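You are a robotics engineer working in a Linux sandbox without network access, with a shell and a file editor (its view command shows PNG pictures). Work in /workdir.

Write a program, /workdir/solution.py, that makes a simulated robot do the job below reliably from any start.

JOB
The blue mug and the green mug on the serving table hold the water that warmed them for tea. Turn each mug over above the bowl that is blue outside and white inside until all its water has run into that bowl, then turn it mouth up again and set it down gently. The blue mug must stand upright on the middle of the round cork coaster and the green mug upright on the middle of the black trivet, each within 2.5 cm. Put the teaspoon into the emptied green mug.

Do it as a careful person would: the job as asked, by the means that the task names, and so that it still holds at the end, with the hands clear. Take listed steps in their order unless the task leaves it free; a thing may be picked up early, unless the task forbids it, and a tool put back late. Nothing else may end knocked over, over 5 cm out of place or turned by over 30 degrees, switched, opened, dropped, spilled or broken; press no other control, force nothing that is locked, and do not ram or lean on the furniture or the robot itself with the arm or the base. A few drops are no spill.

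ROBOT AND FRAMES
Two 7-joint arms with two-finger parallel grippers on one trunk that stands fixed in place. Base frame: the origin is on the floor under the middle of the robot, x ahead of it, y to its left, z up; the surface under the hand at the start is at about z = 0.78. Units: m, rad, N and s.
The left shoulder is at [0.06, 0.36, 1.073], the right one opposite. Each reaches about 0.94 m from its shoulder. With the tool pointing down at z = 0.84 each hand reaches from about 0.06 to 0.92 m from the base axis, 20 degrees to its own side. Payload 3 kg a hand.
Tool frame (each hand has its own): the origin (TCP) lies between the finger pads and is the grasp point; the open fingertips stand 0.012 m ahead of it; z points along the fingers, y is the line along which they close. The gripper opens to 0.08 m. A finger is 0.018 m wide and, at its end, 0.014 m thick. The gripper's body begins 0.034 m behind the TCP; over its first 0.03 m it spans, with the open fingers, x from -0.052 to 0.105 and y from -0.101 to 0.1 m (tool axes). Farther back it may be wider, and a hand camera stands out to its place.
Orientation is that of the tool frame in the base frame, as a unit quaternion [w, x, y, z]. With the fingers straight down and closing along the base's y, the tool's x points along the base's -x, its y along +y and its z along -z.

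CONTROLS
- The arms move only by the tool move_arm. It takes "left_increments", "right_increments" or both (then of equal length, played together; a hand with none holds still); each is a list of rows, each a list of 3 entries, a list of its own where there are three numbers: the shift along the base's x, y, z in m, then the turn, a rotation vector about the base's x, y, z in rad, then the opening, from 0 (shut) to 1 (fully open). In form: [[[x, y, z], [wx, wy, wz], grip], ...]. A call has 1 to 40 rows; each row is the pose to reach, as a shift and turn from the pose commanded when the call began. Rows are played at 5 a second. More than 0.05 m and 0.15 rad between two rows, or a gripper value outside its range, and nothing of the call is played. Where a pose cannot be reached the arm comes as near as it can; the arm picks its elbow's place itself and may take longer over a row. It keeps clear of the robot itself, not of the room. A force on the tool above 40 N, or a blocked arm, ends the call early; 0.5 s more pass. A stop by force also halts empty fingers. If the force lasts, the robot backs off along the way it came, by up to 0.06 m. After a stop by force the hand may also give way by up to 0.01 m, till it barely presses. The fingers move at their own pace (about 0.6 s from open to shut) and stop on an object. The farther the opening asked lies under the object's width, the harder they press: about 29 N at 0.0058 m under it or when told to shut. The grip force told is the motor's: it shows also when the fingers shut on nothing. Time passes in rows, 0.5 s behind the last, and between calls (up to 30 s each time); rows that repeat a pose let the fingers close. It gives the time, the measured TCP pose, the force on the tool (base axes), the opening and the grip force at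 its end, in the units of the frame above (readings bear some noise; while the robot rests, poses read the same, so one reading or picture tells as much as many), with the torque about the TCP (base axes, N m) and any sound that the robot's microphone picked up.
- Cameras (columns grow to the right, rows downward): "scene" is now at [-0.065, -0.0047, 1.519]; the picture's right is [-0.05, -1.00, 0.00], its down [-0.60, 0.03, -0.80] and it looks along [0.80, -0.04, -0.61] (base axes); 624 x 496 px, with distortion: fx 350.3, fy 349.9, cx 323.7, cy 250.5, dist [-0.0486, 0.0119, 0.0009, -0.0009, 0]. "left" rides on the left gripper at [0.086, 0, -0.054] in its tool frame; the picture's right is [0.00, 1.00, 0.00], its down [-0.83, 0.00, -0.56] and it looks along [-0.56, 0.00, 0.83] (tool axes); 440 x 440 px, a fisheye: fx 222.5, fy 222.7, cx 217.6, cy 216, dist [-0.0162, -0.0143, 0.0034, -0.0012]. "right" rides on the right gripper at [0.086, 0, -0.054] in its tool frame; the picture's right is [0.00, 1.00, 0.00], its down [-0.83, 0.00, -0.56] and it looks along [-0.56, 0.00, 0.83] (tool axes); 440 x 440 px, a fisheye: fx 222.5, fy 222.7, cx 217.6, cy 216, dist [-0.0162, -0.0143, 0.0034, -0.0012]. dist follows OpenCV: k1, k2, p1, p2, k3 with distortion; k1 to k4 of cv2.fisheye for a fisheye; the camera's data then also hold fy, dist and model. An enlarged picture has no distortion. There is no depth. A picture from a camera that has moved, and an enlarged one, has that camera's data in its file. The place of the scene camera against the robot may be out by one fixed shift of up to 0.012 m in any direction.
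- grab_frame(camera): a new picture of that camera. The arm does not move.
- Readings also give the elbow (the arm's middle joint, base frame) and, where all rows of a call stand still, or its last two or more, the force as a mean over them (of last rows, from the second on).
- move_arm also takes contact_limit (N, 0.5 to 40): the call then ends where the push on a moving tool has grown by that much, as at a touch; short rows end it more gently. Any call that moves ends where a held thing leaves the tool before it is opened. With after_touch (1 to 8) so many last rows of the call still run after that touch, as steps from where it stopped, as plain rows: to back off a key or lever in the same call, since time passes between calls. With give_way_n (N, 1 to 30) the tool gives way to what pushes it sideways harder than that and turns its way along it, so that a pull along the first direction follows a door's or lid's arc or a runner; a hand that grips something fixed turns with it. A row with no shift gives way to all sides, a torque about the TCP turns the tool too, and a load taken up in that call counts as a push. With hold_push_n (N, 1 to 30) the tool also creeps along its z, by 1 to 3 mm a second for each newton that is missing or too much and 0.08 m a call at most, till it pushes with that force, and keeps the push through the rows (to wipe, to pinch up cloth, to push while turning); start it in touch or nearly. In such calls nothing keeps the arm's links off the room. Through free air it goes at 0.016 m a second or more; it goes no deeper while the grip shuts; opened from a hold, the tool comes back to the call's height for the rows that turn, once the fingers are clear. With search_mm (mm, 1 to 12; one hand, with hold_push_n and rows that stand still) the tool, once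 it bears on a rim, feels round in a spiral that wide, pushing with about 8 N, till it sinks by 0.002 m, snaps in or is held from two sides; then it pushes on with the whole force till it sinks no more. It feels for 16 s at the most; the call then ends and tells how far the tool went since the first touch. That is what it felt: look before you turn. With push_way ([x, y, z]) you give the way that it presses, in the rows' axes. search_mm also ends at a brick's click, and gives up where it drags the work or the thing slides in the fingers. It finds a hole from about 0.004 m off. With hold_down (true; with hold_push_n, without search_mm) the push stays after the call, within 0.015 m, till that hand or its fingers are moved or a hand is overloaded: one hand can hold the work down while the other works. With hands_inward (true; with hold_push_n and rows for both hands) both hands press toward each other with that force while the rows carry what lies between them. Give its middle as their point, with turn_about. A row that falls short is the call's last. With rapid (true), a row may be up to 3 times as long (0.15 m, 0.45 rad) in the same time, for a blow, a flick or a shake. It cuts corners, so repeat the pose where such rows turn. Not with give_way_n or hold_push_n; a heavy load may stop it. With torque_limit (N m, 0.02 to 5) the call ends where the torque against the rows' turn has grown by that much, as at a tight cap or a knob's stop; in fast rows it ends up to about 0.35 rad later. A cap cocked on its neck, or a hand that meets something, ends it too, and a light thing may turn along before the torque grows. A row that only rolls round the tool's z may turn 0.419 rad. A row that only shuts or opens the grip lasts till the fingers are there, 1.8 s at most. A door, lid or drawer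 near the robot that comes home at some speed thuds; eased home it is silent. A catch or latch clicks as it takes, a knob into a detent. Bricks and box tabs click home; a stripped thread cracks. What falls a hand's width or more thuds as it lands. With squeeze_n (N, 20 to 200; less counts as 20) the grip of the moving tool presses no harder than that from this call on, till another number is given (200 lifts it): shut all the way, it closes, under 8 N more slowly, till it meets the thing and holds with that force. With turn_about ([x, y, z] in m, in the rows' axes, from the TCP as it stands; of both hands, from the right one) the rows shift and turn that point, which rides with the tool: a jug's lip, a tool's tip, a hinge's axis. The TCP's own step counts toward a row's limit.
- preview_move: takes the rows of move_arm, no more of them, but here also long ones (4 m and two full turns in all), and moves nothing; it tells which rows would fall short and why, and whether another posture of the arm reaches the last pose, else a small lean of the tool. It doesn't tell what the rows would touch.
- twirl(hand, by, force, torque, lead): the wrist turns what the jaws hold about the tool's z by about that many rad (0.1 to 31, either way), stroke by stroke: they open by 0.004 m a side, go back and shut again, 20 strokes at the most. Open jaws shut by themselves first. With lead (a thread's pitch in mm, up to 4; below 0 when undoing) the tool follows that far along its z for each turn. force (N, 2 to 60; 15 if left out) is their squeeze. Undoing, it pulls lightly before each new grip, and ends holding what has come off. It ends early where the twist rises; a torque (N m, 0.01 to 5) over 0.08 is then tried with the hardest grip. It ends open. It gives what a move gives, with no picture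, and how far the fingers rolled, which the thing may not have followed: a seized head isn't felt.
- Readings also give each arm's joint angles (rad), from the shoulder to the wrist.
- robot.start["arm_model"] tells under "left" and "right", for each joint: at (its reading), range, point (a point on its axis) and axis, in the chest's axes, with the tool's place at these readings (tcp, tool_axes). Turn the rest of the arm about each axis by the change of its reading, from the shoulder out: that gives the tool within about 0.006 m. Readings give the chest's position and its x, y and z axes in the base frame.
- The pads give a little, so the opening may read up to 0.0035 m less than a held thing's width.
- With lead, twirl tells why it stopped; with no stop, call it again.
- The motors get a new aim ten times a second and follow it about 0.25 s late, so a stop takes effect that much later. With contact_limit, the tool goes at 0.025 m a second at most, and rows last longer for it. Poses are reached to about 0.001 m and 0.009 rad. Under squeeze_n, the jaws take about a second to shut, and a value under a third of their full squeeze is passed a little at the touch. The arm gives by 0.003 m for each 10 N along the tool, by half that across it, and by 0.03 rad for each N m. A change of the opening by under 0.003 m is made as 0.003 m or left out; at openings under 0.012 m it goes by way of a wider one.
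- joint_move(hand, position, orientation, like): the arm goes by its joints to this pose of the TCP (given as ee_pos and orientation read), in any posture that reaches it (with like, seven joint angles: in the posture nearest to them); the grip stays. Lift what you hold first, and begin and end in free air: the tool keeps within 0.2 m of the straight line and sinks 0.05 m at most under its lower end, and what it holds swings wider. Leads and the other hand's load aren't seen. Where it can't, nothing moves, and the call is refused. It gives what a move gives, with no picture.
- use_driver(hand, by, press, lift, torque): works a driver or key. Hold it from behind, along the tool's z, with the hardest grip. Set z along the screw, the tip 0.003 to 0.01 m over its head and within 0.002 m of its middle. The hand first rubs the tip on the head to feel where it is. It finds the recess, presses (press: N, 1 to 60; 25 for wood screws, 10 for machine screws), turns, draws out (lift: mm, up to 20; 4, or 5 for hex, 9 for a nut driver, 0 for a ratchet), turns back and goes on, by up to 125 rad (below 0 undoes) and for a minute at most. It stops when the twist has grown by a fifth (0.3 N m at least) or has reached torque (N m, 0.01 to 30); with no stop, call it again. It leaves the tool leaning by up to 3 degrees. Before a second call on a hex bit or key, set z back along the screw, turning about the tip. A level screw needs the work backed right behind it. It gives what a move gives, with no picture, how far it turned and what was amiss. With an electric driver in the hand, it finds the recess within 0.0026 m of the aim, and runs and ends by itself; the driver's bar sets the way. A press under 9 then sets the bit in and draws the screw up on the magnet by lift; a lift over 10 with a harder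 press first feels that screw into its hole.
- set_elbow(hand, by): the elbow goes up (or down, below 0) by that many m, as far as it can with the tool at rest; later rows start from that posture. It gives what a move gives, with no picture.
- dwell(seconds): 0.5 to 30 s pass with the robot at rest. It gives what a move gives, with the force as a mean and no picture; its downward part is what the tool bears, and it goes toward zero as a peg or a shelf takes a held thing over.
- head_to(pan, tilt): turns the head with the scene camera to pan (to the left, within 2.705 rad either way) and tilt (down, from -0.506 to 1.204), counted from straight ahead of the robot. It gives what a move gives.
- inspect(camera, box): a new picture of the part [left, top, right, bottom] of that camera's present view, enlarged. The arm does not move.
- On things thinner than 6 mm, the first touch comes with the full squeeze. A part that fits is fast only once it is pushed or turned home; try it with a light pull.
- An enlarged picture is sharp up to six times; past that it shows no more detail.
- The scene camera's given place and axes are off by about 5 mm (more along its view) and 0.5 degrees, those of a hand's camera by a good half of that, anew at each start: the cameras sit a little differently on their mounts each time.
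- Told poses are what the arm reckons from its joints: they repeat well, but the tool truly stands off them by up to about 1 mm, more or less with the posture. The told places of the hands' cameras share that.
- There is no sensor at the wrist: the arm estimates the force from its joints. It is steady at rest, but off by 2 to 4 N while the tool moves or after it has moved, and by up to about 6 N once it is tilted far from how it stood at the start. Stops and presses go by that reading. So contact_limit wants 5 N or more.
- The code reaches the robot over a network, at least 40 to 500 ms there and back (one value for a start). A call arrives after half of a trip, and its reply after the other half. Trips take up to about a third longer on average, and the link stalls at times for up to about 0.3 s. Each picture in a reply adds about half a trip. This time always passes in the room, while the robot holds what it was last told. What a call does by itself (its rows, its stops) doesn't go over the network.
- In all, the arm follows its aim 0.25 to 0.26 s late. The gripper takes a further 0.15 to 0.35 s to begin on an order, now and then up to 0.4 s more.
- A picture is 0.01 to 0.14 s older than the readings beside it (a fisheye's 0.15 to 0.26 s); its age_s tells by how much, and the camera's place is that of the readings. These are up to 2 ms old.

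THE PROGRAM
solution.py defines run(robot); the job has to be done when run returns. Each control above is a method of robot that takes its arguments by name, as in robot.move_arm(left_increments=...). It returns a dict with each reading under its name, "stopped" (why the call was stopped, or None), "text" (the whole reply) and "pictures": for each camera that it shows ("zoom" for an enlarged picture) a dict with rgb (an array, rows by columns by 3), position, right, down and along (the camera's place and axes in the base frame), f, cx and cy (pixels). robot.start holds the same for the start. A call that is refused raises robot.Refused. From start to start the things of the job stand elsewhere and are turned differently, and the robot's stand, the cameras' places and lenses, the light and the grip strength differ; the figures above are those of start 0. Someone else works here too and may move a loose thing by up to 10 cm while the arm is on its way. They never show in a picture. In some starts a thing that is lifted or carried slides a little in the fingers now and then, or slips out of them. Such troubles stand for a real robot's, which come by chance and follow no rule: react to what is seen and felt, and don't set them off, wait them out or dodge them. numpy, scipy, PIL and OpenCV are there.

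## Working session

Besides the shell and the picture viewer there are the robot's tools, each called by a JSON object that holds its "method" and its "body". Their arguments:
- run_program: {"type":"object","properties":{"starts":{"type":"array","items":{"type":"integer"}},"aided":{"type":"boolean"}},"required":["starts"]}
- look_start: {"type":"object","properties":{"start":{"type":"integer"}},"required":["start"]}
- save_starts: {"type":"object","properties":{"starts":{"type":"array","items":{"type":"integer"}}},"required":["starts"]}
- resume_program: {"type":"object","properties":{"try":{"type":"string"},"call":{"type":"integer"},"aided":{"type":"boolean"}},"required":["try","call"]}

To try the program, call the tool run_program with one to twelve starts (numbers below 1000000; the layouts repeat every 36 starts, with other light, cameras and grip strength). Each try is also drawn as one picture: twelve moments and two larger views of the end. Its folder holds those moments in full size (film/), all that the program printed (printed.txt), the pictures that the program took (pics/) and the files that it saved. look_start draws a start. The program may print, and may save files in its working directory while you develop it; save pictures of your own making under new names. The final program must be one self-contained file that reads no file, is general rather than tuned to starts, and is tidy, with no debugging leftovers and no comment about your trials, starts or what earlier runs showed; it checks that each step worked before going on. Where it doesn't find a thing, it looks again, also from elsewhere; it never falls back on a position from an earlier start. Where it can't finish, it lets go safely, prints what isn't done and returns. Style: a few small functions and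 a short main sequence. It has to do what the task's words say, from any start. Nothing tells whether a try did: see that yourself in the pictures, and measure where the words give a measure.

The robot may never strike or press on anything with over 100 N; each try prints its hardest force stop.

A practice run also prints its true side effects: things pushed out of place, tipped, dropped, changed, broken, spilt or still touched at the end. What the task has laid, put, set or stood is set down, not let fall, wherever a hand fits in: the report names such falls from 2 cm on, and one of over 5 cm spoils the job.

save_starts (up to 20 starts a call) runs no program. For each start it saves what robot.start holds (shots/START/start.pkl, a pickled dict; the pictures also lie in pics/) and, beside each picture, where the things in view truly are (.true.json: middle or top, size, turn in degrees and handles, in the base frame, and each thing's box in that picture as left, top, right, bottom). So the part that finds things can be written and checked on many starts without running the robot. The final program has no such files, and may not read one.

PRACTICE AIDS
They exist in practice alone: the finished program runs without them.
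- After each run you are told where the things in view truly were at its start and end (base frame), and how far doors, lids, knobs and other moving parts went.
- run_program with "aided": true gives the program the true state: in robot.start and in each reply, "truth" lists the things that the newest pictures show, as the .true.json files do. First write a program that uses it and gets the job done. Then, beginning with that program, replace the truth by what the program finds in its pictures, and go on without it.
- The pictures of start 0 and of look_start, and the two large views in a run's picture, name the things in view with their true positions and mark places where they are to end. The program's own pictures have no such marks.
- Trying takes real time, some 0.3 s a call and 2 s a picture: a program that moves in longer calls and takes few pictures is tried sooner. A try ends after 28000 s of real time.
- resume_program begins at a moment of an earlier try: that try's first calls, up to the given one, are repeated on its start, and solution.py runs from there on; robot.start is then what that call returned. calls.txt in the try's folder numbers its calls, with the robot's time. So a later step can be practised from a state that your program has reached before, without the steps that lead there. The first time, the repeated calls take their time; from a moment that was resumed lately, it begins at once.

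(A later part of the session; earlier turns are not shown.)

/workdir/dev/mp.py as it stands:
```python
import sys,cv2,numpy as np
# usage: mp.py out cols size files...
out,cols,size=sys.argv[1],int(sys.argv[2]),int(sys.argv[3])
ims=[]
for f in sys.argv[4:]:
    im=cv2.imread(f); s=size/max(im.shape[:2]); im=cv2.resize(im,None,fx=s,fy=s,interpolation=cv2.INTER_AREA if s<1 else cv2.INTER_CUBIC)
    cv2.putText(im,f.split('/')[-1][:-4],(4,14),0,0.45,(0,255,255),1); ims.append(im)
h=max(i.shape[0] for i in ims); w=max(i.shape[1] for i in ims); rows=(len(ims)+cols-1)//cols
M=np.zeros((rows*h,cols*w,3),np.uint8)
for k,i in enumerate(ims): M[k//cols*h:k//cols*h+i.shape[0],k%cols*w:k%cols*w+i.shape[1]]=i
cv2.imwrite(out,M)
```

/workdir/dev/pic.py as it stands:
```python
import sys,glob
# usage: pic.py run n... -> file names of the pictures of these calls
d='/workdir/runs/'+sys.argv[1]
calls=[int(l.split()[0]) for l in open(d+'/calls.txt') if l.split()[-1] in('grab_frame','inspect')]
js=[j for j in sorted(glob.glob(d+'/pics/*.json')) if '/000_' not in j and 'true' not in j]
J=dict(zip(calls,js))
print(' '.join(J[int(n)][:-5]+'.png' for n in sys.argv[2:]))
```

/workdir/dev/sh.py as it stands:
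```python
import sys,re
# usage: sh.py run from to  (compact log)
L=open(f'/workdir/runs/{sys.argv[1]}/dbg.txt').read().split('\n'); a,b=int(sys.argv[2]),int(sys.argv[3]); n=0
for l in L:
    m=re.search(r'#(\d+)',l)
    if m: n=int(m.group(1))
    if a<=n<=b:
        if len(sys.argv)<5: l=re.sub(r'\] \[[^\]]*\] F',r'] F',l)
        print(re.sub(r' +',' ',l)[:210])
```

{"method": "run_program", "body": {"starts": [47,14], "aided": true}}

```text
start 47: the program ran to its end; ended at 1129 s after 442 calls; force stops 0; side effects: none; picture: runs/038_start47/film.png
truly, at the start (base frame, m): mug middle [0.921, 0.131, 0.827], turned 180.0 degrees; slop bowl middle [0.75, 0.205, 0.814], turned -23.0 degrees; coaster top [0.736, 0.4, 0.786], turned -88.0 degrees; mug middle [0.681, -0.176, 0.827], turned 180.0 degrees; trivet top [0.643, -0.429, 0.798], turned 175.0 degrees; teaspoon middle [0.758, 0.036, 0.787], turned 4.0 degrees; trivet middle [0.643, -0.429, 0.789], turned 175.0 degrees; tea bag middle [0.834, -0.234, 0.784]; tea bag middle [0.833, -0.172, 0.784]; coaster middle [0.736, 0.4, 0.783], turned -88.0 degrees
truly, at the end (base frame, m): mug middle [0.869, 0.143, 0.827], turned -177.0 degrees; slop bowl middle [0.737, 0.213, 0.814], turned -21.0 degrees; coaster top [0.736, 0.4, 0.786], turned -88.0 degrees; mug middle [0.68, -0.177, 0.827], turned -178.0 degrees; trivet top [0.643, -0.429, 0.798], turned 175.0 degrees; teaspoon middle [0.758, 0.036, 0.787], turned 4.0 degrees; trivet middle [0.643, -0.429, 0.789], turned 175.0 degrees; coaster middle [0.736, 0.4, 0.783], turned -88.0 degrees; sponge middle [0.875, -0.65, 0.796]
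truly, parts that move: left serving table drawer slides from 0 (shut) to 340 (open) mm: 0 at the start, 0 to 0 on the way, 0 at the end; kettle switch turns from 0 (shut) to 14 (open) degrees: 0 at the start, 0 to 0 on the way, 0 at the end; kettle lid turns from 0 (shut) to 82 (open) degrees: -0 at the start, -0 to -0 on the way, -0 at the end; middle serving table drawer slides from 0 (shut) to 340 (open) mm: 0 at the start, 0 to 0 on the way, 0 at the end
o empty the blue mug and stand it on the coaster: the blue mug is not where it was.
Trying to empty the blue mug and stand it on the coaster: the blue mug is not where it was.
Trying to empty the blue mug and stand it on the coaster: the blue mug is not where it was.
Trying to empty the blue mug and stand it on the coaster: the blue mug is not where it was.
Trying to empty the blue mug and stand it on the coaster: the blue mug is not where it was.
Trying to empty the blue mug and stand it on the coaster: the blue mug is not where it was.
Trying to empty the blue mug and stand it on the coaster: the blue mug is not where it was.
Trying to empty the blue mug and stand it on the coaster: the blue mug is not where it was.
Trying to empty the blue mug and stand it on the coaster: the blue mug is not where it was.
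Trying to empty the blue mug and stand it on the coaster: the blue mug is not where it was.
Trying to empty the blue mug and stand it on the coaster: the blue mug is not where it was.
Trying to empty the green mug and stand it on the trivet: the green mug is not where it was.
Trying to empty the green mug and stand it on the trivet: the green mug is not where it was.
Trying to empty the green mug and stand it on the trivet: the green mug is not where it was.
Trying to empty the green mug and stand it on the trivet: the green mug is not where it was.
Trying to empty the green mug and stand it on the trivet: the green mug is not where it was.
Trying to empty the green mug and stand it on the trivet: the green mug is not where it was.
Trying to empty the green mug and stand it on the trivet: the green mug is not where it was.
Trying to empty the green mug and stand it on the trivet: the green mug is not where it was.
Trying to empty the green mug and stand it on the trivet: the green mug is not where it was.
Trying to empty the green mug and stand it on the trivet: the green mug is not where it was.
Trying to empty the green mug and stand it on the trivet: the green mug is not where it was.
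Trying to empty the green mug and stand it on the trivet: the green mug is not where it was.
Trying to put the teaspoon into the green mug: the green mug is not empty yet.
Trying to put the teaspoon into the green mug: the green mug is not empty yet.
Trying to put the teaspoon into the green mug: the green mug is not empty yet.
Not done: empty the blue mug and stand it on the coaster; empty the green mug and stand it on the trivet; put the teaspoon into the green mug.

start 14: the program ran to its end; ended at 1382 s after 442 calls; force stops 0; side effects: none; picture: runs/038_start14/film.png
truly, at the start (base frame, m): mug middle [0.784, 0.3, 0.827], turned 180.0 degrees; slop bowl middle [0.88, 0.125, 0.814], turned 97.0 degrees; coaster top [0.71, 0.455, 0.786], turned -84.0 degrees; mug middle [0.646, -0.197, 0.827], turned 180.0 degrees; trivet top [0.616, -0.372, 0.798], turned 91.0 degrees; teaspoon middle [0.711, -0.076, 0.787], turned 62.0 degrees; trivet middle [0.616, -0.372, 0.789], turned 91.0 degrees; coaster middle [0.71, 0.455, 0.783], turned -84.0 degrees
truly, at the end (base frame, m): mug middle [0.783, 0.297, 0.827], turned -177.0 degrees; slop bowl middle [0.88, 0.125, 0.814], turned 97.0 degrees; coaster top [0.71, 0.455, 0.786], turned -84.0 degrees; mug middle [0.643, -0.198, 0.827], turned 179.0 degrees; trivet top [0.616, -0.372, 0.798], turned 91.0 degrees; teaspoon middle [0.711, -0.076, 0.787], turned 62.0 degrees; coaster middle [0.71, 0.455, 0.783], turned -84.0 degrees; trivet middle [0.616, -0.372, 0.789], turned 91.0 degrees; sponge middle [0.875, -0.6, 0.796]
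truly, parts that move: kettle switch turns from 0 (shut) to 14 (open) degrees: 0 at the start, 0 to 0 on the way, 0 at the end; kettle lid turns from 0 (shut) to 82 (open) degrees: -0 at the start, -0 to -0 on the way, -0 at the end; left serving table drawer slides from 0 (shut) to 340 (open) mm: 0 at the start, 0 to 0 on the way, 0 at the end; middle serving table drawer slides from 0 (shut) to 340 (open) mm: 0 at the start, 0 to 0 on the way, 0 at the end
o empty the blue mug and stand it on the coaster: the blue mug is not where it was.
Trying to empty the blue mug and stand it on the coaster: the blue mug is not where it was.
Trying to empty the blue mug and stand it on the coaster: the blue mug is not where it was.
Trying to empty the blue mug and stand it on the coaster: the blue mug is not where it was.
Trying to empty the blue mug and stand it on the coaster: the blue mug is not where it was.
Trying to empty the blue mug and stand it on the coaster: the blue mug is not where it was.
Trying to empty the blue mug and stand it on the coaster: the blue mug is not where it was.
Trying to empty the blue mug and stand it on the coaster: the blue mug is not where it was.
Trying to empty the blue mug and stand it on the coaster: the blue mug is not where it was.
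Trying to empty the blue mug and stand it on the coaster: the blue mug is not where it was.
Trying to empty the blue mug and stand it on the coaster: the blue mug is not where it was.
Trying to empty the green mug and stand it on the trivet: the green mug is not where it was.
Trying to empty the green mug and stand it on the trivet: the green mug is not where it was.
Trying to empty the green mug and stand it on the trivet: the green mug is not where it was.
Trying to empty the green mug and stand it on the trivet: the green mug is not where it was.
Trying to empty the green mug and stand it on the trivet: the green mug is not where it was.
Trying to empty the green mug and stand it on the trivet: the green mug is not where it was.
Trying to empty the green mug and stand it on the trivet: the green mug is not where it was.
Trying to empty the green mug and stand it on the trivet: the green mug is not where it was.
Trying to empty the green mug and stand it on the trivet: the green mug is not where it was.
Trying to empty the green mug and stand it on the trivet: the green mug is not where it was.
Trying to empty the green mug and stand it on the trivet: the green mug is not where it was.
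Trying to empty the green mug and stand it on the trivet: the green mug is not where it was.
Trying to put the teaspoon into the green mug: the green mug is not empty yet.
Trying to put the teaspoon into the green mug: the green mug is not empty yet.
Trying to put the teaspoon into the green mug: the green mug is not empty yet.
Not done: empty the blue mug and stand it on the coaster; empty the green mug and stand it on the trivet; put the teaspoon into the green mug.
```

```bash
cd /workdir; python3 dev/sh.py 038_start14 0 50; python3 dev/sh.py 038_start47 0 60
```

```text
 #1 4s joint l 0 [0.6 0.601 1.08 ] F [ 1.2 1.3 -0.9] op 0.0801 0.1 
 #2 9s joint r 0 [ 0.6 -0.6 1.08] F [0.9 0.8 1.3] op 0.0801 0.0 
 #7 find coaster 0.68 [0.699 0.44 0.78 ] h 0 err [-10.8 -15.4 -3. ] yaw -84.0 tilt 0 z [0.78, 0.786]
 #7 find coaster 0.37 [ 0.582 -0.262 0.78 ] h 0 err [-127.8 -717.4 -3. ] yaw -84.0 tilt 0 z [0.78, 0.786]
 #7 find coaster 0.37 [ 0.582 -0.263 0.78 ] h 0 err [-128.2 -717.6 -3. ] yaw -84.0 tilt 0 z [0.78, 0.786]
 #7 find trivet 0.36 [ 0.604 -0.375 0.78 ] h 0 err [-12.2 -2.8 -9. ] yaw 91.0 tilt 0 z [0.78, 0.798]
 #7 find trivet 0.80 [ 0.603 -0.373 0.78 ] h 0 err [-13.1 -0.7 -9. ] yaw 91.0 tilt 0 z [0.78, 0.798]
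 #7 find bowl 0.75 [0.862 0.115 0.78 ] h 0 err [-17.7 -9.7 -34. ] yaw 97.0 tilt 0 z [0.78, 0.848]
 #7 find bowl 0.75 [0.862 0.115 0.78 ] h 0 err [-17.7 -9.8 -34. ] yaw 97.0 tilt 0 z [0.78, 0.848]
 #7 find blue mug 0.81 [0.786 0.286 0.78 ] h 0 err [-16.7 -13.5 -47. ] yaw 180.0 tilt 0 z [0.78, 0.875]
 #7 find blue mug 0.61 [0.786 0.287 0.78 ] h 0 err [-17.3 -12.8 -47. ] yaw 180.0 tilt 0 z [0.78, 0.875]
 #7 find green mug 0.84 [ 0.652 -0.2 0.78 ] h 0 err [-13.5 -2.7 -47. ] yaw 180.0 tilt 0 z [0.78, 0.875]
 #7 find green mug 0.85 [ 0.652 -0.2 0.78 ] h 0 err [-13.4 -2.9 -47. ] yaw 180.0 tilt 0 z [0.78, 0.875]
 #7 find teaspoon 0.51 [0.532 0.192 0.78 ] h -96 err [-179. 268. -7.] yaw 62.0 tilt 0 z [0.78, 0.794]
 #7 find teaspoon 0.94 [ 0.698 -0.084 0.78 ] h 56 err [-13. -8. -7.] yaw 62.0 tilt 0 z [0.78, 0.794]
 #7 find teaspoon 0.62 [ 0.974 -0.14 0.78 ] h -8 err [263. -64. -7.] yaw 62.0 tilt 0 z [0.78, 0.794]
SURVEY unseen [] ['blue mug 176', 'green mug 180']
 #8 24s joint l 0 [0.6 0.22 1.08] F [0.5 3.2 0.6] op 0.0801 0.0 
 #10 27s joint l 0 [0.6 0.601 1.08 ] F [0.4 2.3 0.6] op 0.0801 0.1 
 #11 30s joint r 0 [ 0.6 -0.22 1.08] F [1.1 0.3 0.6] op 0.0801 0.1 
 #13 33s joint r 0 [ 0.6 -0.601 1.08 ] F [1. 0.9 1.3] op 0.0801 0.1 
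 #13 find coaster 0.71 [0.711 0.456 0.78 ] h 0 err [ 1. 0.8 -3. ] yaw -84.0 tilt 0 z [0.78, 0.786]
 #13 find coaster 0.13 [0.716 0.468 0.78 ] h 0 err [ 5.9 13.4 -3. ] yaw -84.0 tilt 0 z [0.78, 0.786]
 #13 find trivet 0.33 [ 0.615 -0.371 0.78 ] h 0 err [-0.8 1.3 -9. ] yaw 91.0 tilt 0 z [0.78, 0.798]
 #13 find trivet 0.70 [ 0.616 -0.37 0.78 ] h 0 err [-0. 1.9 -9. ] yaw 91.0 tilt 0 z [0.78, 0.798]
 #13 find bowl 0.79 [0.88 0.124 0.78 ] h 0 err [ 0.1 -0.8 -34. ] yaw 97.0 tilt 0 z [0.78, 0.848]
 #13 find bowl 0.17 [0.883 0.129 0.78 ] h 0 err [ 3.1 4.4 -34. ] yaw 97.0 tilt 0 z [0.78, 0.848]
 #13 find blue mug 0.93 [0.804 0.3 0.78 ] h 0 err [ 0.6 -0.5 -47. ] yaw 180.0 tilt 0 z [0.78, 0.875]
 #13 find blue mug 0.57 [0.806 0.306 0.78 ] h 0 err [ 2.8 6.4 -47. ] yaw 180.0 tilt 0 z [0.78, 0.875]
 #13 find green mug 0.98 [ 0.663 -0.198 0.78 ] h 0 err [ -1.6 -0.7 -47. ] yaw 180.0 tilt 0 z [0.78, 0.875]
 #13 find green mug 0.96 [ 0.664 -0.195 0.78 ] h 0 err [ -0.8 2.3 -47. ] yaw 180.0 tilt 0 z [0.78, 0.875]
 #18 find coaster 0.81 [0.711 0.454 0.78 ] h 0 err [ 1.5 -0.7 -3. ] yaw -84.0 tilt 0 z [0.78, 0.786]
 #18 find coaster 0.35 [ 0.593 -0.259 0.78 ] h 0 err [-116.7 -713.9 -3. ] yaw -84.0 tilt 0 z [0.78, 0.786]
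 #18 find coaster 0.35 [ 0.593 -0.258 0.78 ] h 0 err [-116.8 -713.1 -3. ] yaw -84.0 tilt 0 z [0.78, 0.786]
 #18 find trivet 0.38 [ 0.617 -0.372 0.78 ] h 0 err [ 0.8 -0.5 -9. ] yaw 91.0 tilt 0 z [0.78, 0.798]
 #18 find trivet 0.91 [ 0.616 -0.372 0.78 ] h 0 err [ 0.4 -0.5 -9. ] yaw 91.0 tilt 0 z [0.78, 0.798]
 #18 find bowl 0.89 [0.88 0.125 0.78 ] h 0 err [ -0.4 -0.4 -34. ] yaw 97.0 tilt 0 z [0.78, 0.848]
 #18 find bowl 0.87 [0.88 0.125 0.78 ] h 0 err [ -0.3 -0.4 -34. ] yaw 97.0 tilt 0 z [0.78, 0.848]
 #18 find blue mug 0.91 [0.803 0.3 0.78 ] h 0 err [ 0.4 -0.3 -47. ] yaw 180.0 tilt 0 z [0.78, 0.875]
 #18 find blue mug 0.69 [0.803 0.3 0.78 ] h 0 err [ 0.4 -0.2 -47. ] yaw 180.0 tilt 0 z [0.78, 0.875]
 #18 find green mug 0.92 [ 0.666 -0.196 0.78 ] h 0 err [ 1.4 0.7 -47. ] yaw 180.0 tilt 0 z [0.78, 0.875]
 #18 find green mug 0.93 [ 0.667 -0.196 0.78 ] h 0 err [ 1.6 0.5 -47. ] yaw 180.0 tilt 0 z [0.78, 0.875]
 #18 find teaspoon 0.45 [0.542 0.312 0.78 ] h 96 err [-169. 388. -7.] yaw 62.0 tilt 0 z [0.78, 0.794]
 #18 find teaspoon 0.94 [ 0.712 -0.078 0.78 ] h 56 err [ 1. -2. -7.] yaw 62.0 tilt 0 z [0.78, 0.794]
 #18 find teaspoon 0.57 [ 0.978 -0.132 0.78 ] h -12 err [267. -56. -7.] yaw 62.0 tilt 0 z [0.78, 0.794]
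SURVEY unseen [] ['blue mug 180', 'green mug 183']
 plan room 0.33 cost -0.29 [-0.663 0.976 -0.068 0.667 -0.069 2.664 2.771 0.561 2.586 0.017]
 #19 58s joint l 0 [0.7 0.302 1.08 ] F [ 1. 2.5 -0.1] op 0.0801 0.0 
 #20 60s move_ l 7 [0.756 0.303 0.947] F [-0.5 0.9 1.6] op 0.0801 0.0 
 #21 62s move_ l 4 [0.756 0.303 0.947] F [-0.3 1. 1.6] op 0.0801 0.0 
 #22 find blue mug 0.79 [0.802 0.3 0.78 ] h 0 err [ -1.2 0.5 -47. ] yaw 180.0 tilt 0 z [0.78, 0.875]
 look blue mug off 1.7 heading 0.0
 #23 65s move_ l 7 [0.756 0.304 0.858] F [0.8 0.4 1.1] op 0.0801 0.0 
 #24 find blue mug 0.90 [0.802 0.299 0.78 ] h 0 err [ -1.3 -1.1 -47. ] yaw 180.0 tilt 0 z [0.78, 0.875]
 look blue mug off 1.6 heading 0.0
 #25 69s move_ l 15 [0.799 0.299 0.857] F [-1.3 2.1 -0.1] op 0.0801 0.0 
 #26 find blue mug 0.30 [0.864 0.185 0.78 ] h 0 err [ 61.4 -114.9 -47. ] yaw 179.0 tilt 0 z [0.78, 0.875]
 #26 find blue mug 0.21 [0.799 0.299 0.78 ] h 0 err [ -3.6 -0.6 -47. ] yaw 179.0 tilt 0 z [0.78, 0.875]
PRINT Trying to empty the blue mug and stand it on the coaster: the blue mug is not where it was.
 #27 72s move_ l 4 [0.799 0.299 0.857] F [-1.1 2.1 -0.2] op 0.0801 0.0 
 #28 74s move_ l 8 [0.766 0.302 0.906] F [ 1.2 0.2 -1.2] op 0.0801 0.1 
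 #29 77s move_ l 9 [0.7 0.301 1.079] F [ 1.5 1.7 -0.7] op 0.0801 0.2 
 #30 79s joint l 0 [0.6 0.6 1.08] F [2.1 2.6 1. ] op 0.0801 0.0 
 #35 find coaster 0.80 [0.712 0.454 0.78 ] h 0 err [ 1.5 -0.6 -3. ] yaw -84.0 tilt 0 z [0.78, 0.786]
 #35 find coaster 0.36 [ 0.593 -0.258 0.78 ] h 0 err [-116.9 -713.4 -3. ] yaw -84.0 tilt 0 z [0.78, 0.786]
 #35 find coaster 0.35 [ 0.593 -0.258 0.78 ] h 0 err [-117. -713.4 -3. ] yaw -84.0 tilt 0 z [0.78, 0.786]
 #35 find trivet 0.38 [ 0.617 -0.373 0.78 ] h 0 err [ 0.9 -0.5 -9. ] yaw 91.0 tilt 0 z [0.78, 0.798]
 #35 find trivet 0.91 [ 0.616 -0.372 0.78 ] h 0 err [ 0.4 -0.5 -9. ] yaw 91.0 tilt 0 z [0.78, 0.798]
 #35 find bowl 0.89 [0.88 0.125 0.78 ] h 0 err [ -0.4 -0.4 -34. ] yaw 97.0 tilt 0 z [0.78, 0.848]
 #35 find bowl 0.87 [0.88 0.125 0.78 ] h 0 err [ -0.3 -0.4 -34. ] yaw 97.0 tilt 0 z [0.78, 0.848]
 #35 find blue mug 0.91 [0.803 0.3 0.78 ] h 0 err [ 0.1 -0.5 -47. ] yaw -179.0 tilt 0 z [0.78, 0.875]
 #35 find blue mug 0.69 [0.803 0.3 0.78 ] h 0 err [ 0. -0.3 -47. ] yaw -179.0 tilt 0 z [0.78, 0.875]
 #35 find green mug 0.92 [ 0.666 -0.196 0.78 ] h 0 err [ 1.4 0.6 -47. ] yaw 180.0 tilt 0 z [0.78, 0.875]
 #35 find green mug 0.93 [ 0.667 -0.196 0.78 ] h 0 err [ 1.6 0.5 -47. ] yaw 180.0 tilt 0 z [0.78, 0.875]
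 #35 find teaspoon 0.45 [0.874 0.172 0.78 ] h -140 err [163. 248. -7.] yaw 62.0 tilt 0 z [0.78, 0.794]
 #35 find teaspoon 0.93 [ 0.712 -0.078 0.78 ] h 56 err [ 1. -2. -7.] yaw 62.0 tilt 0 z [0.78, 0.794]
 #35 find teaspoon 0.57 [ 0.978 -0.132 0.78 ] h -12 err [267. -56. -7.] yaw 62.0 tilt 0 z [0.78, 0.794]
SURVEY unseen [] ['blue mug 180', 'green mug 183']
 plan room 0.34 cost -0.33 [-0.591 0.99 0.043 0.966 -0.381 3.058 2.768 0.439 2.571 0.018]
 #36 105s joint l 0 [0.7 0.298 1.08 ] F [0.3 1.5 0.3] op 0.0801 0.2 
 #37 107s move_ l 7 [0.756 0.298 0.946] F [0.4 2.7 0.3] op 0.0801 0.2 
 #38 109s move_ l 4 [0.756 0.298 0.947] F [0.5 1.5 0.1] op 0.0801 0.0 
 #39 find blue mug 0.75 [0.802 0.3 0.78 ] h 0 err [ -1.3 -0.1 -47. ] yaw -179.0 tilt 0 z [0.78, 0.875]
 look blue mug off 1.4 heading 0.3
 #40 112s move_ l 8 [0.755 0.298 0.856] F [0.7 2.3 1.5] op 0.0801 0.0 
 #41 find blue mug 0.89 [0.801 0.299 0.78 ] h 0 err [ -1.5 -1.3 -47. ] yaw -179.0 tilt 0 z [0.78, 0.875]
 look blue mug off 1.3 heading 0.3
 #42 116s move_ l 15 [0.799 0.299 0.857] F [-0.2 1.2 0.5] op 0.0801 0.0 
 #43 find blue mug 0.30 [0.865 0.187 0.78 ] h 0 err [ 62. -113.8 -47. ] yaw -179.0 tilt 0 z [0.78, 0.875]
 #43 find blue mug 0.19 [0.799 0.3 0.78 ] h 0 err [ -3.9 -0.6 -47. ] yaw -179.0 tilt 0 z [0.78, 0.875]
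PRINT Trying to empty the blue mug and stand it on the coaster: the blue mug is not where it was.
 #44 118s move_ l 4 [0.799 0.299 0.857] F [-0.1 1.1 0.6] op 0.0801 0.1 
 #45 121s move_ l 8 [0.767 0.297 0.907] F [0.6 2.4 0.7] op 0.0801 0.0 
 #46 124s move_ l 9 [0.7 0.298 1.08 ] F [ 0.5 1.9 -0.8] op 0.0801 0.1 
 #47 126s joint l 0 [0.6 0.599 1.08 ] F [0.9 2.9 1.7] op 0.0801 0.2 
 #1 4s joint l 0 [0.6 0.6 1.081] F [-1.6 1.7 1. ] op 0.08 0.1 
 #2 8s joint r 0 [ 0.6 -0.6 1.08] F [ 0.8 -0.8 1. ] op 0.08 0.1 
 #7 find coaster 0.86 [0.76 0.407 0.78 ] h 0 err [24. 7.5 -3. ] yaw -88.0 tilt 0 z [0.78, 0.786]
 #7 find coaster 0.30 [ 0.659 -0.428 0.78 ] h 0 err [ -76.8 -828.4 -3. ] yaw -88.0 tilt 0 z [0.78, 0.786]
 #7 find trivet 0.71 [ 0.676 -0.439 0.78 ] h 0 err [32.9 -9.6 -9. ] yaw 175.0 tilt 0 z [0.78, 0.798]
 #7 find bowl 0.79 [0.778 0.212 0.78 ] h 0 err [ 28.4 6.6 -34. ] yaw -23.0 tilt 0 z [0.78, 0.848]
 #7 find bowl 0.79 [0.779 0.212 0.78 ] h 0 err [ 28.7 6.7 -34. ] yaw -23.0 tilt 0 z [0.78, 0.848]
 #7 find blue mug 0.95 [0.977 0.138 0.78 ] h 0 err [ 37.3 6.6 -47. ] yaw 180.0 tilt 0 z [0.78, 0.875]
 #7 find blue mug 0.95 [0.978 0.138 0.78 ] h 0 err [ 37.6 6.7 -47. ] yaw 180.0 tilt 0 z [0.78, 0.875]
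 #7 find green mug 0.54 [ 0.732 -0.177 0.78 ] h 0 err [ 31.8 -1.2 -47. ] yaw 180.0 tilt 0 z [0.78, 0.875]
 #7 find green mug 0.54 [ 0.731 -0.177 0.78 ] h 0 err [ 31.3 -1. -47. ] yaw 180.0 tilt 0 z [0.78, 0.875]
 #7 find teaspoon 0.95 [0.79 0.038 0.78 ] h 4 err [32. 2. -7.] yaw 4.0 tilt 0 z [0.78, 0.794]
 #7 find teaspoon 0.95 [0.79 0.038 0.78 ] h 4 err [32. 2. -7.] yaw 4.0 tilt 0 z [0.78, 0.794]
 #7 find teaspoon 0.42 [ 0.916 -0.678 0.78 ] h 76 err [ 158. -714. -7.] yaw 4.0 tilt 0 z [0.78, 0.794]
SURVEY unseen [] ['blue mug 346', 'green mug 267']
 #8 21s joint l 0 [0.599 0.22 1.081] F [-2.2 4.8 -0.3] op 0.08 0.0 
 #10 24s joint l 0 [0.6 0.599 1.08 ] F [ 0.5 -0.2 0.5] op 0.08 0.1 
 #11 27s joint r 0 [ 0.6 -0.22 1.081] F [0.6 0.2 1.9] op 0.08 0.0 
 #13 29s joint r 0 [ 0.599 -0.601 1.08 ] F [ 1.6 -0.3 0.8] op 0.08 0.1 
 #13 find coaster 0.68 [0.738 0.399 0.78 ] h 0 err [ 2.4 -0.6 -3. ] yaw -88.0 tilt 0 z [0.78, 0.786]
 #13 find coaster 0.00 [0.738 0.414 0.78 ] h 0 err [ 2.3 13.6 -3. ] yaw -88.0 tilt 0 z [0.78, 0.786]
 #13 find trivet 0.31 [ 0.643 -0.434 0.78 ] h 0 err [-0.1 -4.7 -9. ] yaw 175.0 tilt 0 z [0.78, 0.798]
 #13 find trivet 0.63 [ 0.642 -0.426 0.78 ] h 0 err [-0.7 3.1 -9. ] yaw 175.0 tilt 0 z [0.78, 0.798]
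 #13 find bowl 0.73 [0.749 0.205 0.78 ] h 0 err [ -0.9 -0.2 -34. ] yaw -23.0 tilt 0 z [0.78, 0.848]
 #13 find bowl -0.00 [0.719 0.161 0.78 ] h 0 err [-30.6 -43.8 -34. ] yaw -23.0 tilt 0 z [0.78, 0.848]
 #13 find blue mug 0.73 [0.945 0.128 0.78 ] h 0 err [ 4.6 -3. -47. ] yaw 180.0 tilt 0 z [0.78, 0.875]
 #13 find blue mug 0.61 [0.947 0.135 0.78 ] h 0 err [ 7.2 4. -47. ] yaw 180.0 tilt 0 z [0.78, 0.875]
 #13 find green mug 0.90 [ 0.701 -0.184 0.78 ] h 0 err [ 0.5 -7.5 -47. ] yaw 180.0 tilt 0 z [0.78, 0.875]
 #13 find green mug 0.89 [ 0.701 -0.174 0.78 ] h 0 err [ 1. 1.7 -47. ] yaw 180.0 tilt 0 z [0.78, 0.875]
 #18 find coaster 0.83 [0.729 0.399 0.78 ] h 0 err [-6.5 -1.4 -3. ] yaw -88.0 tilt 0 z [0.78, 0.786]
 #18 find trivet 0.79 [ 0.646 -0.441 0.78 ] h 0 err [ 2.5 -11.6 -9. ] yaw 175.0 tilt 0 z [0.78, 0.798]
 #18 find bowl 0.84 [0.747 0.204 0.78 ] h 0 err [ -2.9 -1.2 -34. ] yaw -23.0 tilt 0 z [0.78, 0.848]
 #18 find bowl 0.83 [0.747 0.204 0.78 ] h 0 err [ -2.7 -1.1 -34. ] yaw -23.0 tilt 0 z [0.78, 0.848]
 #18 find blue mug 0.96 [0.944 0.13 0.78 ] h 0 err [ 4.2 -0.6 -47. ] yaw 180.0 tilt 0 z [0.78, 0.875]
 #18 find blue mug 0.97 [0.945 0.13 0.78 ] h 0 err [ 4.5 -0.6 -47. ] yaw 180.0 tilt 0 z [0.78, 0.875]
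 #18 find green mug 0.60 [ 0.701 -0.182 0.78 ] h 0 err [ 0.7 -5.9 -47. ] yaw 180.0 tilt 0 z [0.78, 0.875]
 #18 find green mug 0.60 [ 0.7 -0.182 0.78 ] h 0 err [ 0.5 -5.8 -47. ] yaw 180.0 tilt 0 z [0.78, 0.875]
 #18 find teaspoon 0.95 [0.756 0.03 0.78 ] h 4 err [-2. -6. -7.] yaw 4.0 tilt 0 z [0.78, 0.794]
 #18 find teaspoon 0.95 [0.758 0.03 0.78 ] h 4 err [ 0. -6. -7.] yaw 4.0 tilt 0 z [0.78, 0.794]
 #18 find teaspoon 0.51 [ 0.978 -0.182 0.78 ] h -4 err [ 220. -218. -7.] yaw 4.0 tilt 0 z [0.78, 0.794]
SURVEY unseen [] ['blue mug 344', 'green mug 265']
 plan room 0.17 cost -0.27 [-0.002 1.2 0.004 0.054]
 #19 64s joint l 0 [0.7 0.13 1.08] F [0.3 2.1 0.9] op 0.08 0.1 
 #20 67s move_ l 8 [0.859 0.131 0.994] F [-0.4 1.5 0.2] op 0.08 0.1 
 #21 68s move_ l 4 [0.859 0.131 0.994] F [-0.6 2.2 0.2] op 0.0441 0.1 
 #22 find blue mug 0.80 [0.941 0.131 0.78 ] h 0 err [ 0.9 -0.3 -47. ] yaw 180.0 tilt 0 z [0.78, 0.875]
 look blue mug off 3.6 heading 0.5
 #23 71s move_ l 9 [0.854 0.13 0.875] F [-0.7 0.3 1.2] op 0.0441 0.0 
 #24 find blue mug 0.89 [0.941 0.13 0.78 ] h 0 err [ 0.9 -1.1 -47. ] yaw 180.0 tilt 0 z [0.78, 0.875]
 look blue mug off 0.8 heading 0.5
 #25 74s move_ l 14 [0.869 0.129 0.836] F [-1.2 0.6 1.9] op 0.0441 0.1 
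 #26 76s move_ l 4 [0.869 0.13 0.837] F [-1.3 0.5 1.9] op 0.0139 20.4 
 #27 79s move_ l 11 [0.818 0.143 0.837] F [ 4.8 -0.2 0.1] op 0.0139 21.1 
 #28 81s move_ l 4 [0.817 0.143 0.837] F [3.1 0.5 0.6] op 0.0277 0.0 
 #29 83s move_ l 8 [0.795 0.142 0.892] F [ 3.1 0.1 -0.5] op 0.0279 0.0 
 #30 86s move_ l 10 [0.7 0.142 1.08 ] F [ 0.6 2.7 -2.3] op 0.0279 0.1 
 #31 88s joint l 0 [0.6 0.601 1.08 ] F [0.6 4. 1.5] op 0.0279 0.1 
 #36 find coaster 0.83 [0.729 0.399 0.78 ] h 0 err [-6.5 -1.4 -3. ] yaw -88.0 tilt 0 z [0.78, 0.786]
 #36 find coaster 0.35 [0.792 0.078 0.78 ] h 0 err [ 55.8 -322.1 -3. ] yaw -88.0 tilt 0 z [0.78, 0.786]
 #36 find trivet 0.77 [ 0.646 -0.441 0.78 ] h 0 err [ 2.6 -11.6 -9. ] yaw 175.0 tilt 0 z [0.78, 0.798]
 #36 find bowl 0.85 [0.733 0.213 0.78 ] h 0 err [ -3.9 -0.4 -34. ] yaw -21.0 tilt 0 z [0.78, 0.848]
 #36 find bowl 0.85 [0.733 0.213 0.78 ] h 0 err [ -3.6 -0.4 -34. ] yaw -21.0 tilt 0 z [0.78, 0.848]
 #36 find blue mug 0.98 [0.89 0.144 0.78 ] h 0 err [ 2. -0.4 -47. ] yaw -180.0 tilt 0 z [0.78, 0.875]
 #36 find blue mug 0.97 [0.89 0.144 0.78 ] h 0 err [ 2.2 -0.2 -47. ] yaw -180.0 tilt 0 z [0.78, 0.875]
 #36 find green mug 0.60 [ 0.701 -0.182 0.78 ] h 0 err [ 0.7 -5.9 -47. ] yaw 180.0 tilt 0 z [0.78, 0.875]
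 #36 find green mug 0.60 [ 0.7 -0.182 0.78 ] h 0 err [ 0.5 -5.8 -47. ] yaw 180.0 tilt 0 z [0.78, 0.875]
 #36 find teaspoon 0.95 [0.758 0.03 0.78 ] h 4 err [ 0. -6. -7.] yaw 4.0 tilt 0 z [0.78, 0.794]
 #36 find teaspoon 0.95 [0.758 0.03 0.78 ] h 4 err [ 0. -6. -7.] yaw 4.0 tilt 0 z [0.78, 0.794]
 #36 find teaspoon 0.51 [ 0.972 -0.182 0.78 ] h -4 err [ 214. -218. -7.] yaw 4.0 tilt 0 z [0.78, 0.794]
SURVEY unseen [] ['blue mug 301', 'green mug 265']
 plan room 0.25 cost -0.42 [0.157 1.005 0.027 0.775 0.148 3.228 2.75 0.16 2.538 0. ]
 #37 113s joint l 0 [0.7 0.142 1.08 ] F [ 1.4 1.7 -2.8] op 0.0279 0.0 
 #38 116s move_ l 9 [0.842 0.142 0.946] F [ 0.1 1.8 -0.5] op 0.0279 0.2 
 #39 118s move_ l 4 [0.842 0.142 0.946] F [ 0.3 1.8 -0.3] op 0.08 0.1 
 #40 find blue mug 0.78 [0.889 0.144 0.78 ] h 0 err [ 0.5 -0.2 -47. ] yaw -180.0 tilt 0 z [0.78, 0.875]
 look blue mug off 1.5 heading 0.1
 #41 120s move_ l 7 [0.842 0.143 0.856] F [0.5 1.4 0.9] op 0.08 0.1 
 #42 find blue mug 0.87 [0.888 0.143 0.78 ] h 0 err [ -0.4 -0.6 -47. ] yaw -180.0 tilt 0 z [0.78, 0.875]
 look blue mug off 1.0 heading 0.1
 #43 124s move_ l 15 [0.885 0.143 0.857] F [-1.7 1.3 -0.9] op 0.08 0.1 
 #44 find blue mug 0.11 [0.885 0.144 0.78 ] h 0 err [ -2.8 0.1 -47. ] yaw -180.0 tilt 0 z [0.78, 0.875]
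 #44 find blue mug 0.11 [0.885 0.144 0.78 ] h 0 err [ -2.8 0.1 -47. ] yaw -180.0 tilt 0 z [0.78, 0.875]
PRINT Trying to empty the blue mug and stand it on the coaster: the blue mug is not where it was.
 #45 125s move_ l 4 [0.885 0.143 0.857] F [-1.8 1.3 -0.8] op 0.08 0.1 
 #46 127s move_ l 8 [0.854 0.143 0.907] F [0.4 0.4 0.1] op 0.08 0.2 
 #47 131s move_ l 10 [0.7 0.142 1.08 ] F [1.5 1.6 0.6] op 0.08 0.0 
 #48 134s joint l 0 [0.6 0.601 1.08 ] F [ 0.1 -0.2 -0.3] op 0.08 0.0 
 #53 find coaster 0.82 [0.729 0.399 0.78 ] h 0 err [-6.5 -1.4 -3. ] yaw -88.0 tilt 0 z [0.78, 0.786]
 #53 find coaster 0.37 [0.787 0.079 0.78 ] h 0 err [ 51. -320.7 -3. ] yaw -88.0 tilt 0 z [0.78, 0.786]
 #53 find trivet 0.76 [ 0.646 -0.441 0.78 ] h 0 err [ 2.6 -11.6 -9. ] yaw 175.0 tilt 0 z [0.78, 0.798]
 #53 find bowl 0.85 [0.733 0.213 0.78 ] h 0 err [ -3.9 -0.4 -34. ] yaw -21.0 tilt 0 z [0.78, 0.848]
 #53 find bowl 0.85 [0.733 0.213 0.78 ] h 0 err [ -3.6 -0.4 -34. ] yaw -21.0 tilt 0 z [0.78, 0.848]
 #53 find blue mug 0.97 [0.89 0.144 0.78 ] h 0 err [ 1.9 -0.7 -47. ] yaw -179.0 tilt 0 z [0.78, 0.875]
 #53 find blue mug 0.97 [0.89 0.144 0.78 ] h 0 err [ 2. -0.5 -47. ] yaw -179.0 tilt 0 z [0.78, 0.875]
 #53 find green mug 0.60 [ 0.701 -0.182 0.78 ] h 0 err [ 0.7 -5.9 -47. ] yaw 180.0 tilt 0 z [0.78, 0.875]
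 #53 find green mug 0.60 [ 0.7 -0.182 0.78 ] h 0 err [ 0.5 -5.8 -47. ] yaw 180.0 tilt 0 z [0.78, 0.875]
 #53 find teaspoon 0.95 [0.756 0.03 0.78 ] h 4 err [-2. -6. -7.] yaw 4.0 tilt 0 z [0.78, 0.794]
 #53 find teaspoon 0.95 [0.758 0.03 0.78 ] h 4 err [ 0. -6. -7.] yaw 4.0 tilt 0 z [0.78, 0.794]
 #53 find teaspoon 0.50 [ 0.978 -0.182 0.78 ] h -4 err [ 220. -218. -7.] yaw 4.0 tilt 0 z [0.78, 0.794]
SURVEY unseen [] ['blue mug 301', 'green mug 265']
 plan room 0.26 cost -0.40 [-0.031 1.056 0.022 0.68 0.2 3.004 2.825 0.642 2.578 0. ]
 #54 159s joint l 0 [0.7 0.142 1.081] F [ 0. 3.2 -1.6] op 0.08 0.0 
 #55 161s move_ l 9 [0.843 0.142 0.944] F [-1. 0.3 1.4] op 0.08 0.0 
 #56 162s move_ l 4 [0.843 0.142 0.944] F [-1. -0.2 1.1] op 0.08 0.0 
 #57 find blue mug 0.79 [0.888 0.144 0.78 ] h 0 err [ 0.1 -0.3 -47. ] yaw -179.0 tilt 0 z [0.78, 0.875]
 look blue mug off 1.8 heading 0.7
 #58 165s move_ l 7 [0.842 0.142 0.855] F [-0.6 2.3 0.9] op 0.08 0.2 
 #59 find blue mug 0.85 [0.887 0.143 0.78 ] h 0 err [ -1.3 -1. -47. ] yaw -179.0 tilt 0 z [0.78, 0.875]
 look blue mug off 1.6 heading 0.7
 #60 168s move_ l 15 [0.884 0.144 0.854] F [-1.7 0.9 -0.5] op 0.08 0.0 
```

```bash
cd /workdir; python3 dev/mp.py /tmp/m.png 3 440 $(python3 dev/pic.py 038_start14 22 24 26) $(python3 dev/pic.py 038_start47 44 17 18); ls runs/038_start47/pics | head -40
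```

```text
000_left.json
000_left.png
000_right.json
000_right.png
000_scene.json
000_scene.png
005_scene.json
005_scene.png
006_zoom.json
006_zoom.png
007_zoom.json
007_zoom.png
008_zoom.json
008_zoom.png
011_left.json
011_left.png
015_right.json
015_right.png
018_scene.json
018_scene.png
019_zoom.json
019_zoom.png
020_zoom.json
020_zoom.png
021_zoom.json
021_zoom.png
026_left.json
026_left.png
029_left.json
029_left.png
041_scene.json
041_scene.png
042_zoom.json
042_zoom.png
043_zoom.json
043_zoom.png
044_zoom.json
044_zoom.png
049_left.json
049_left.png
```

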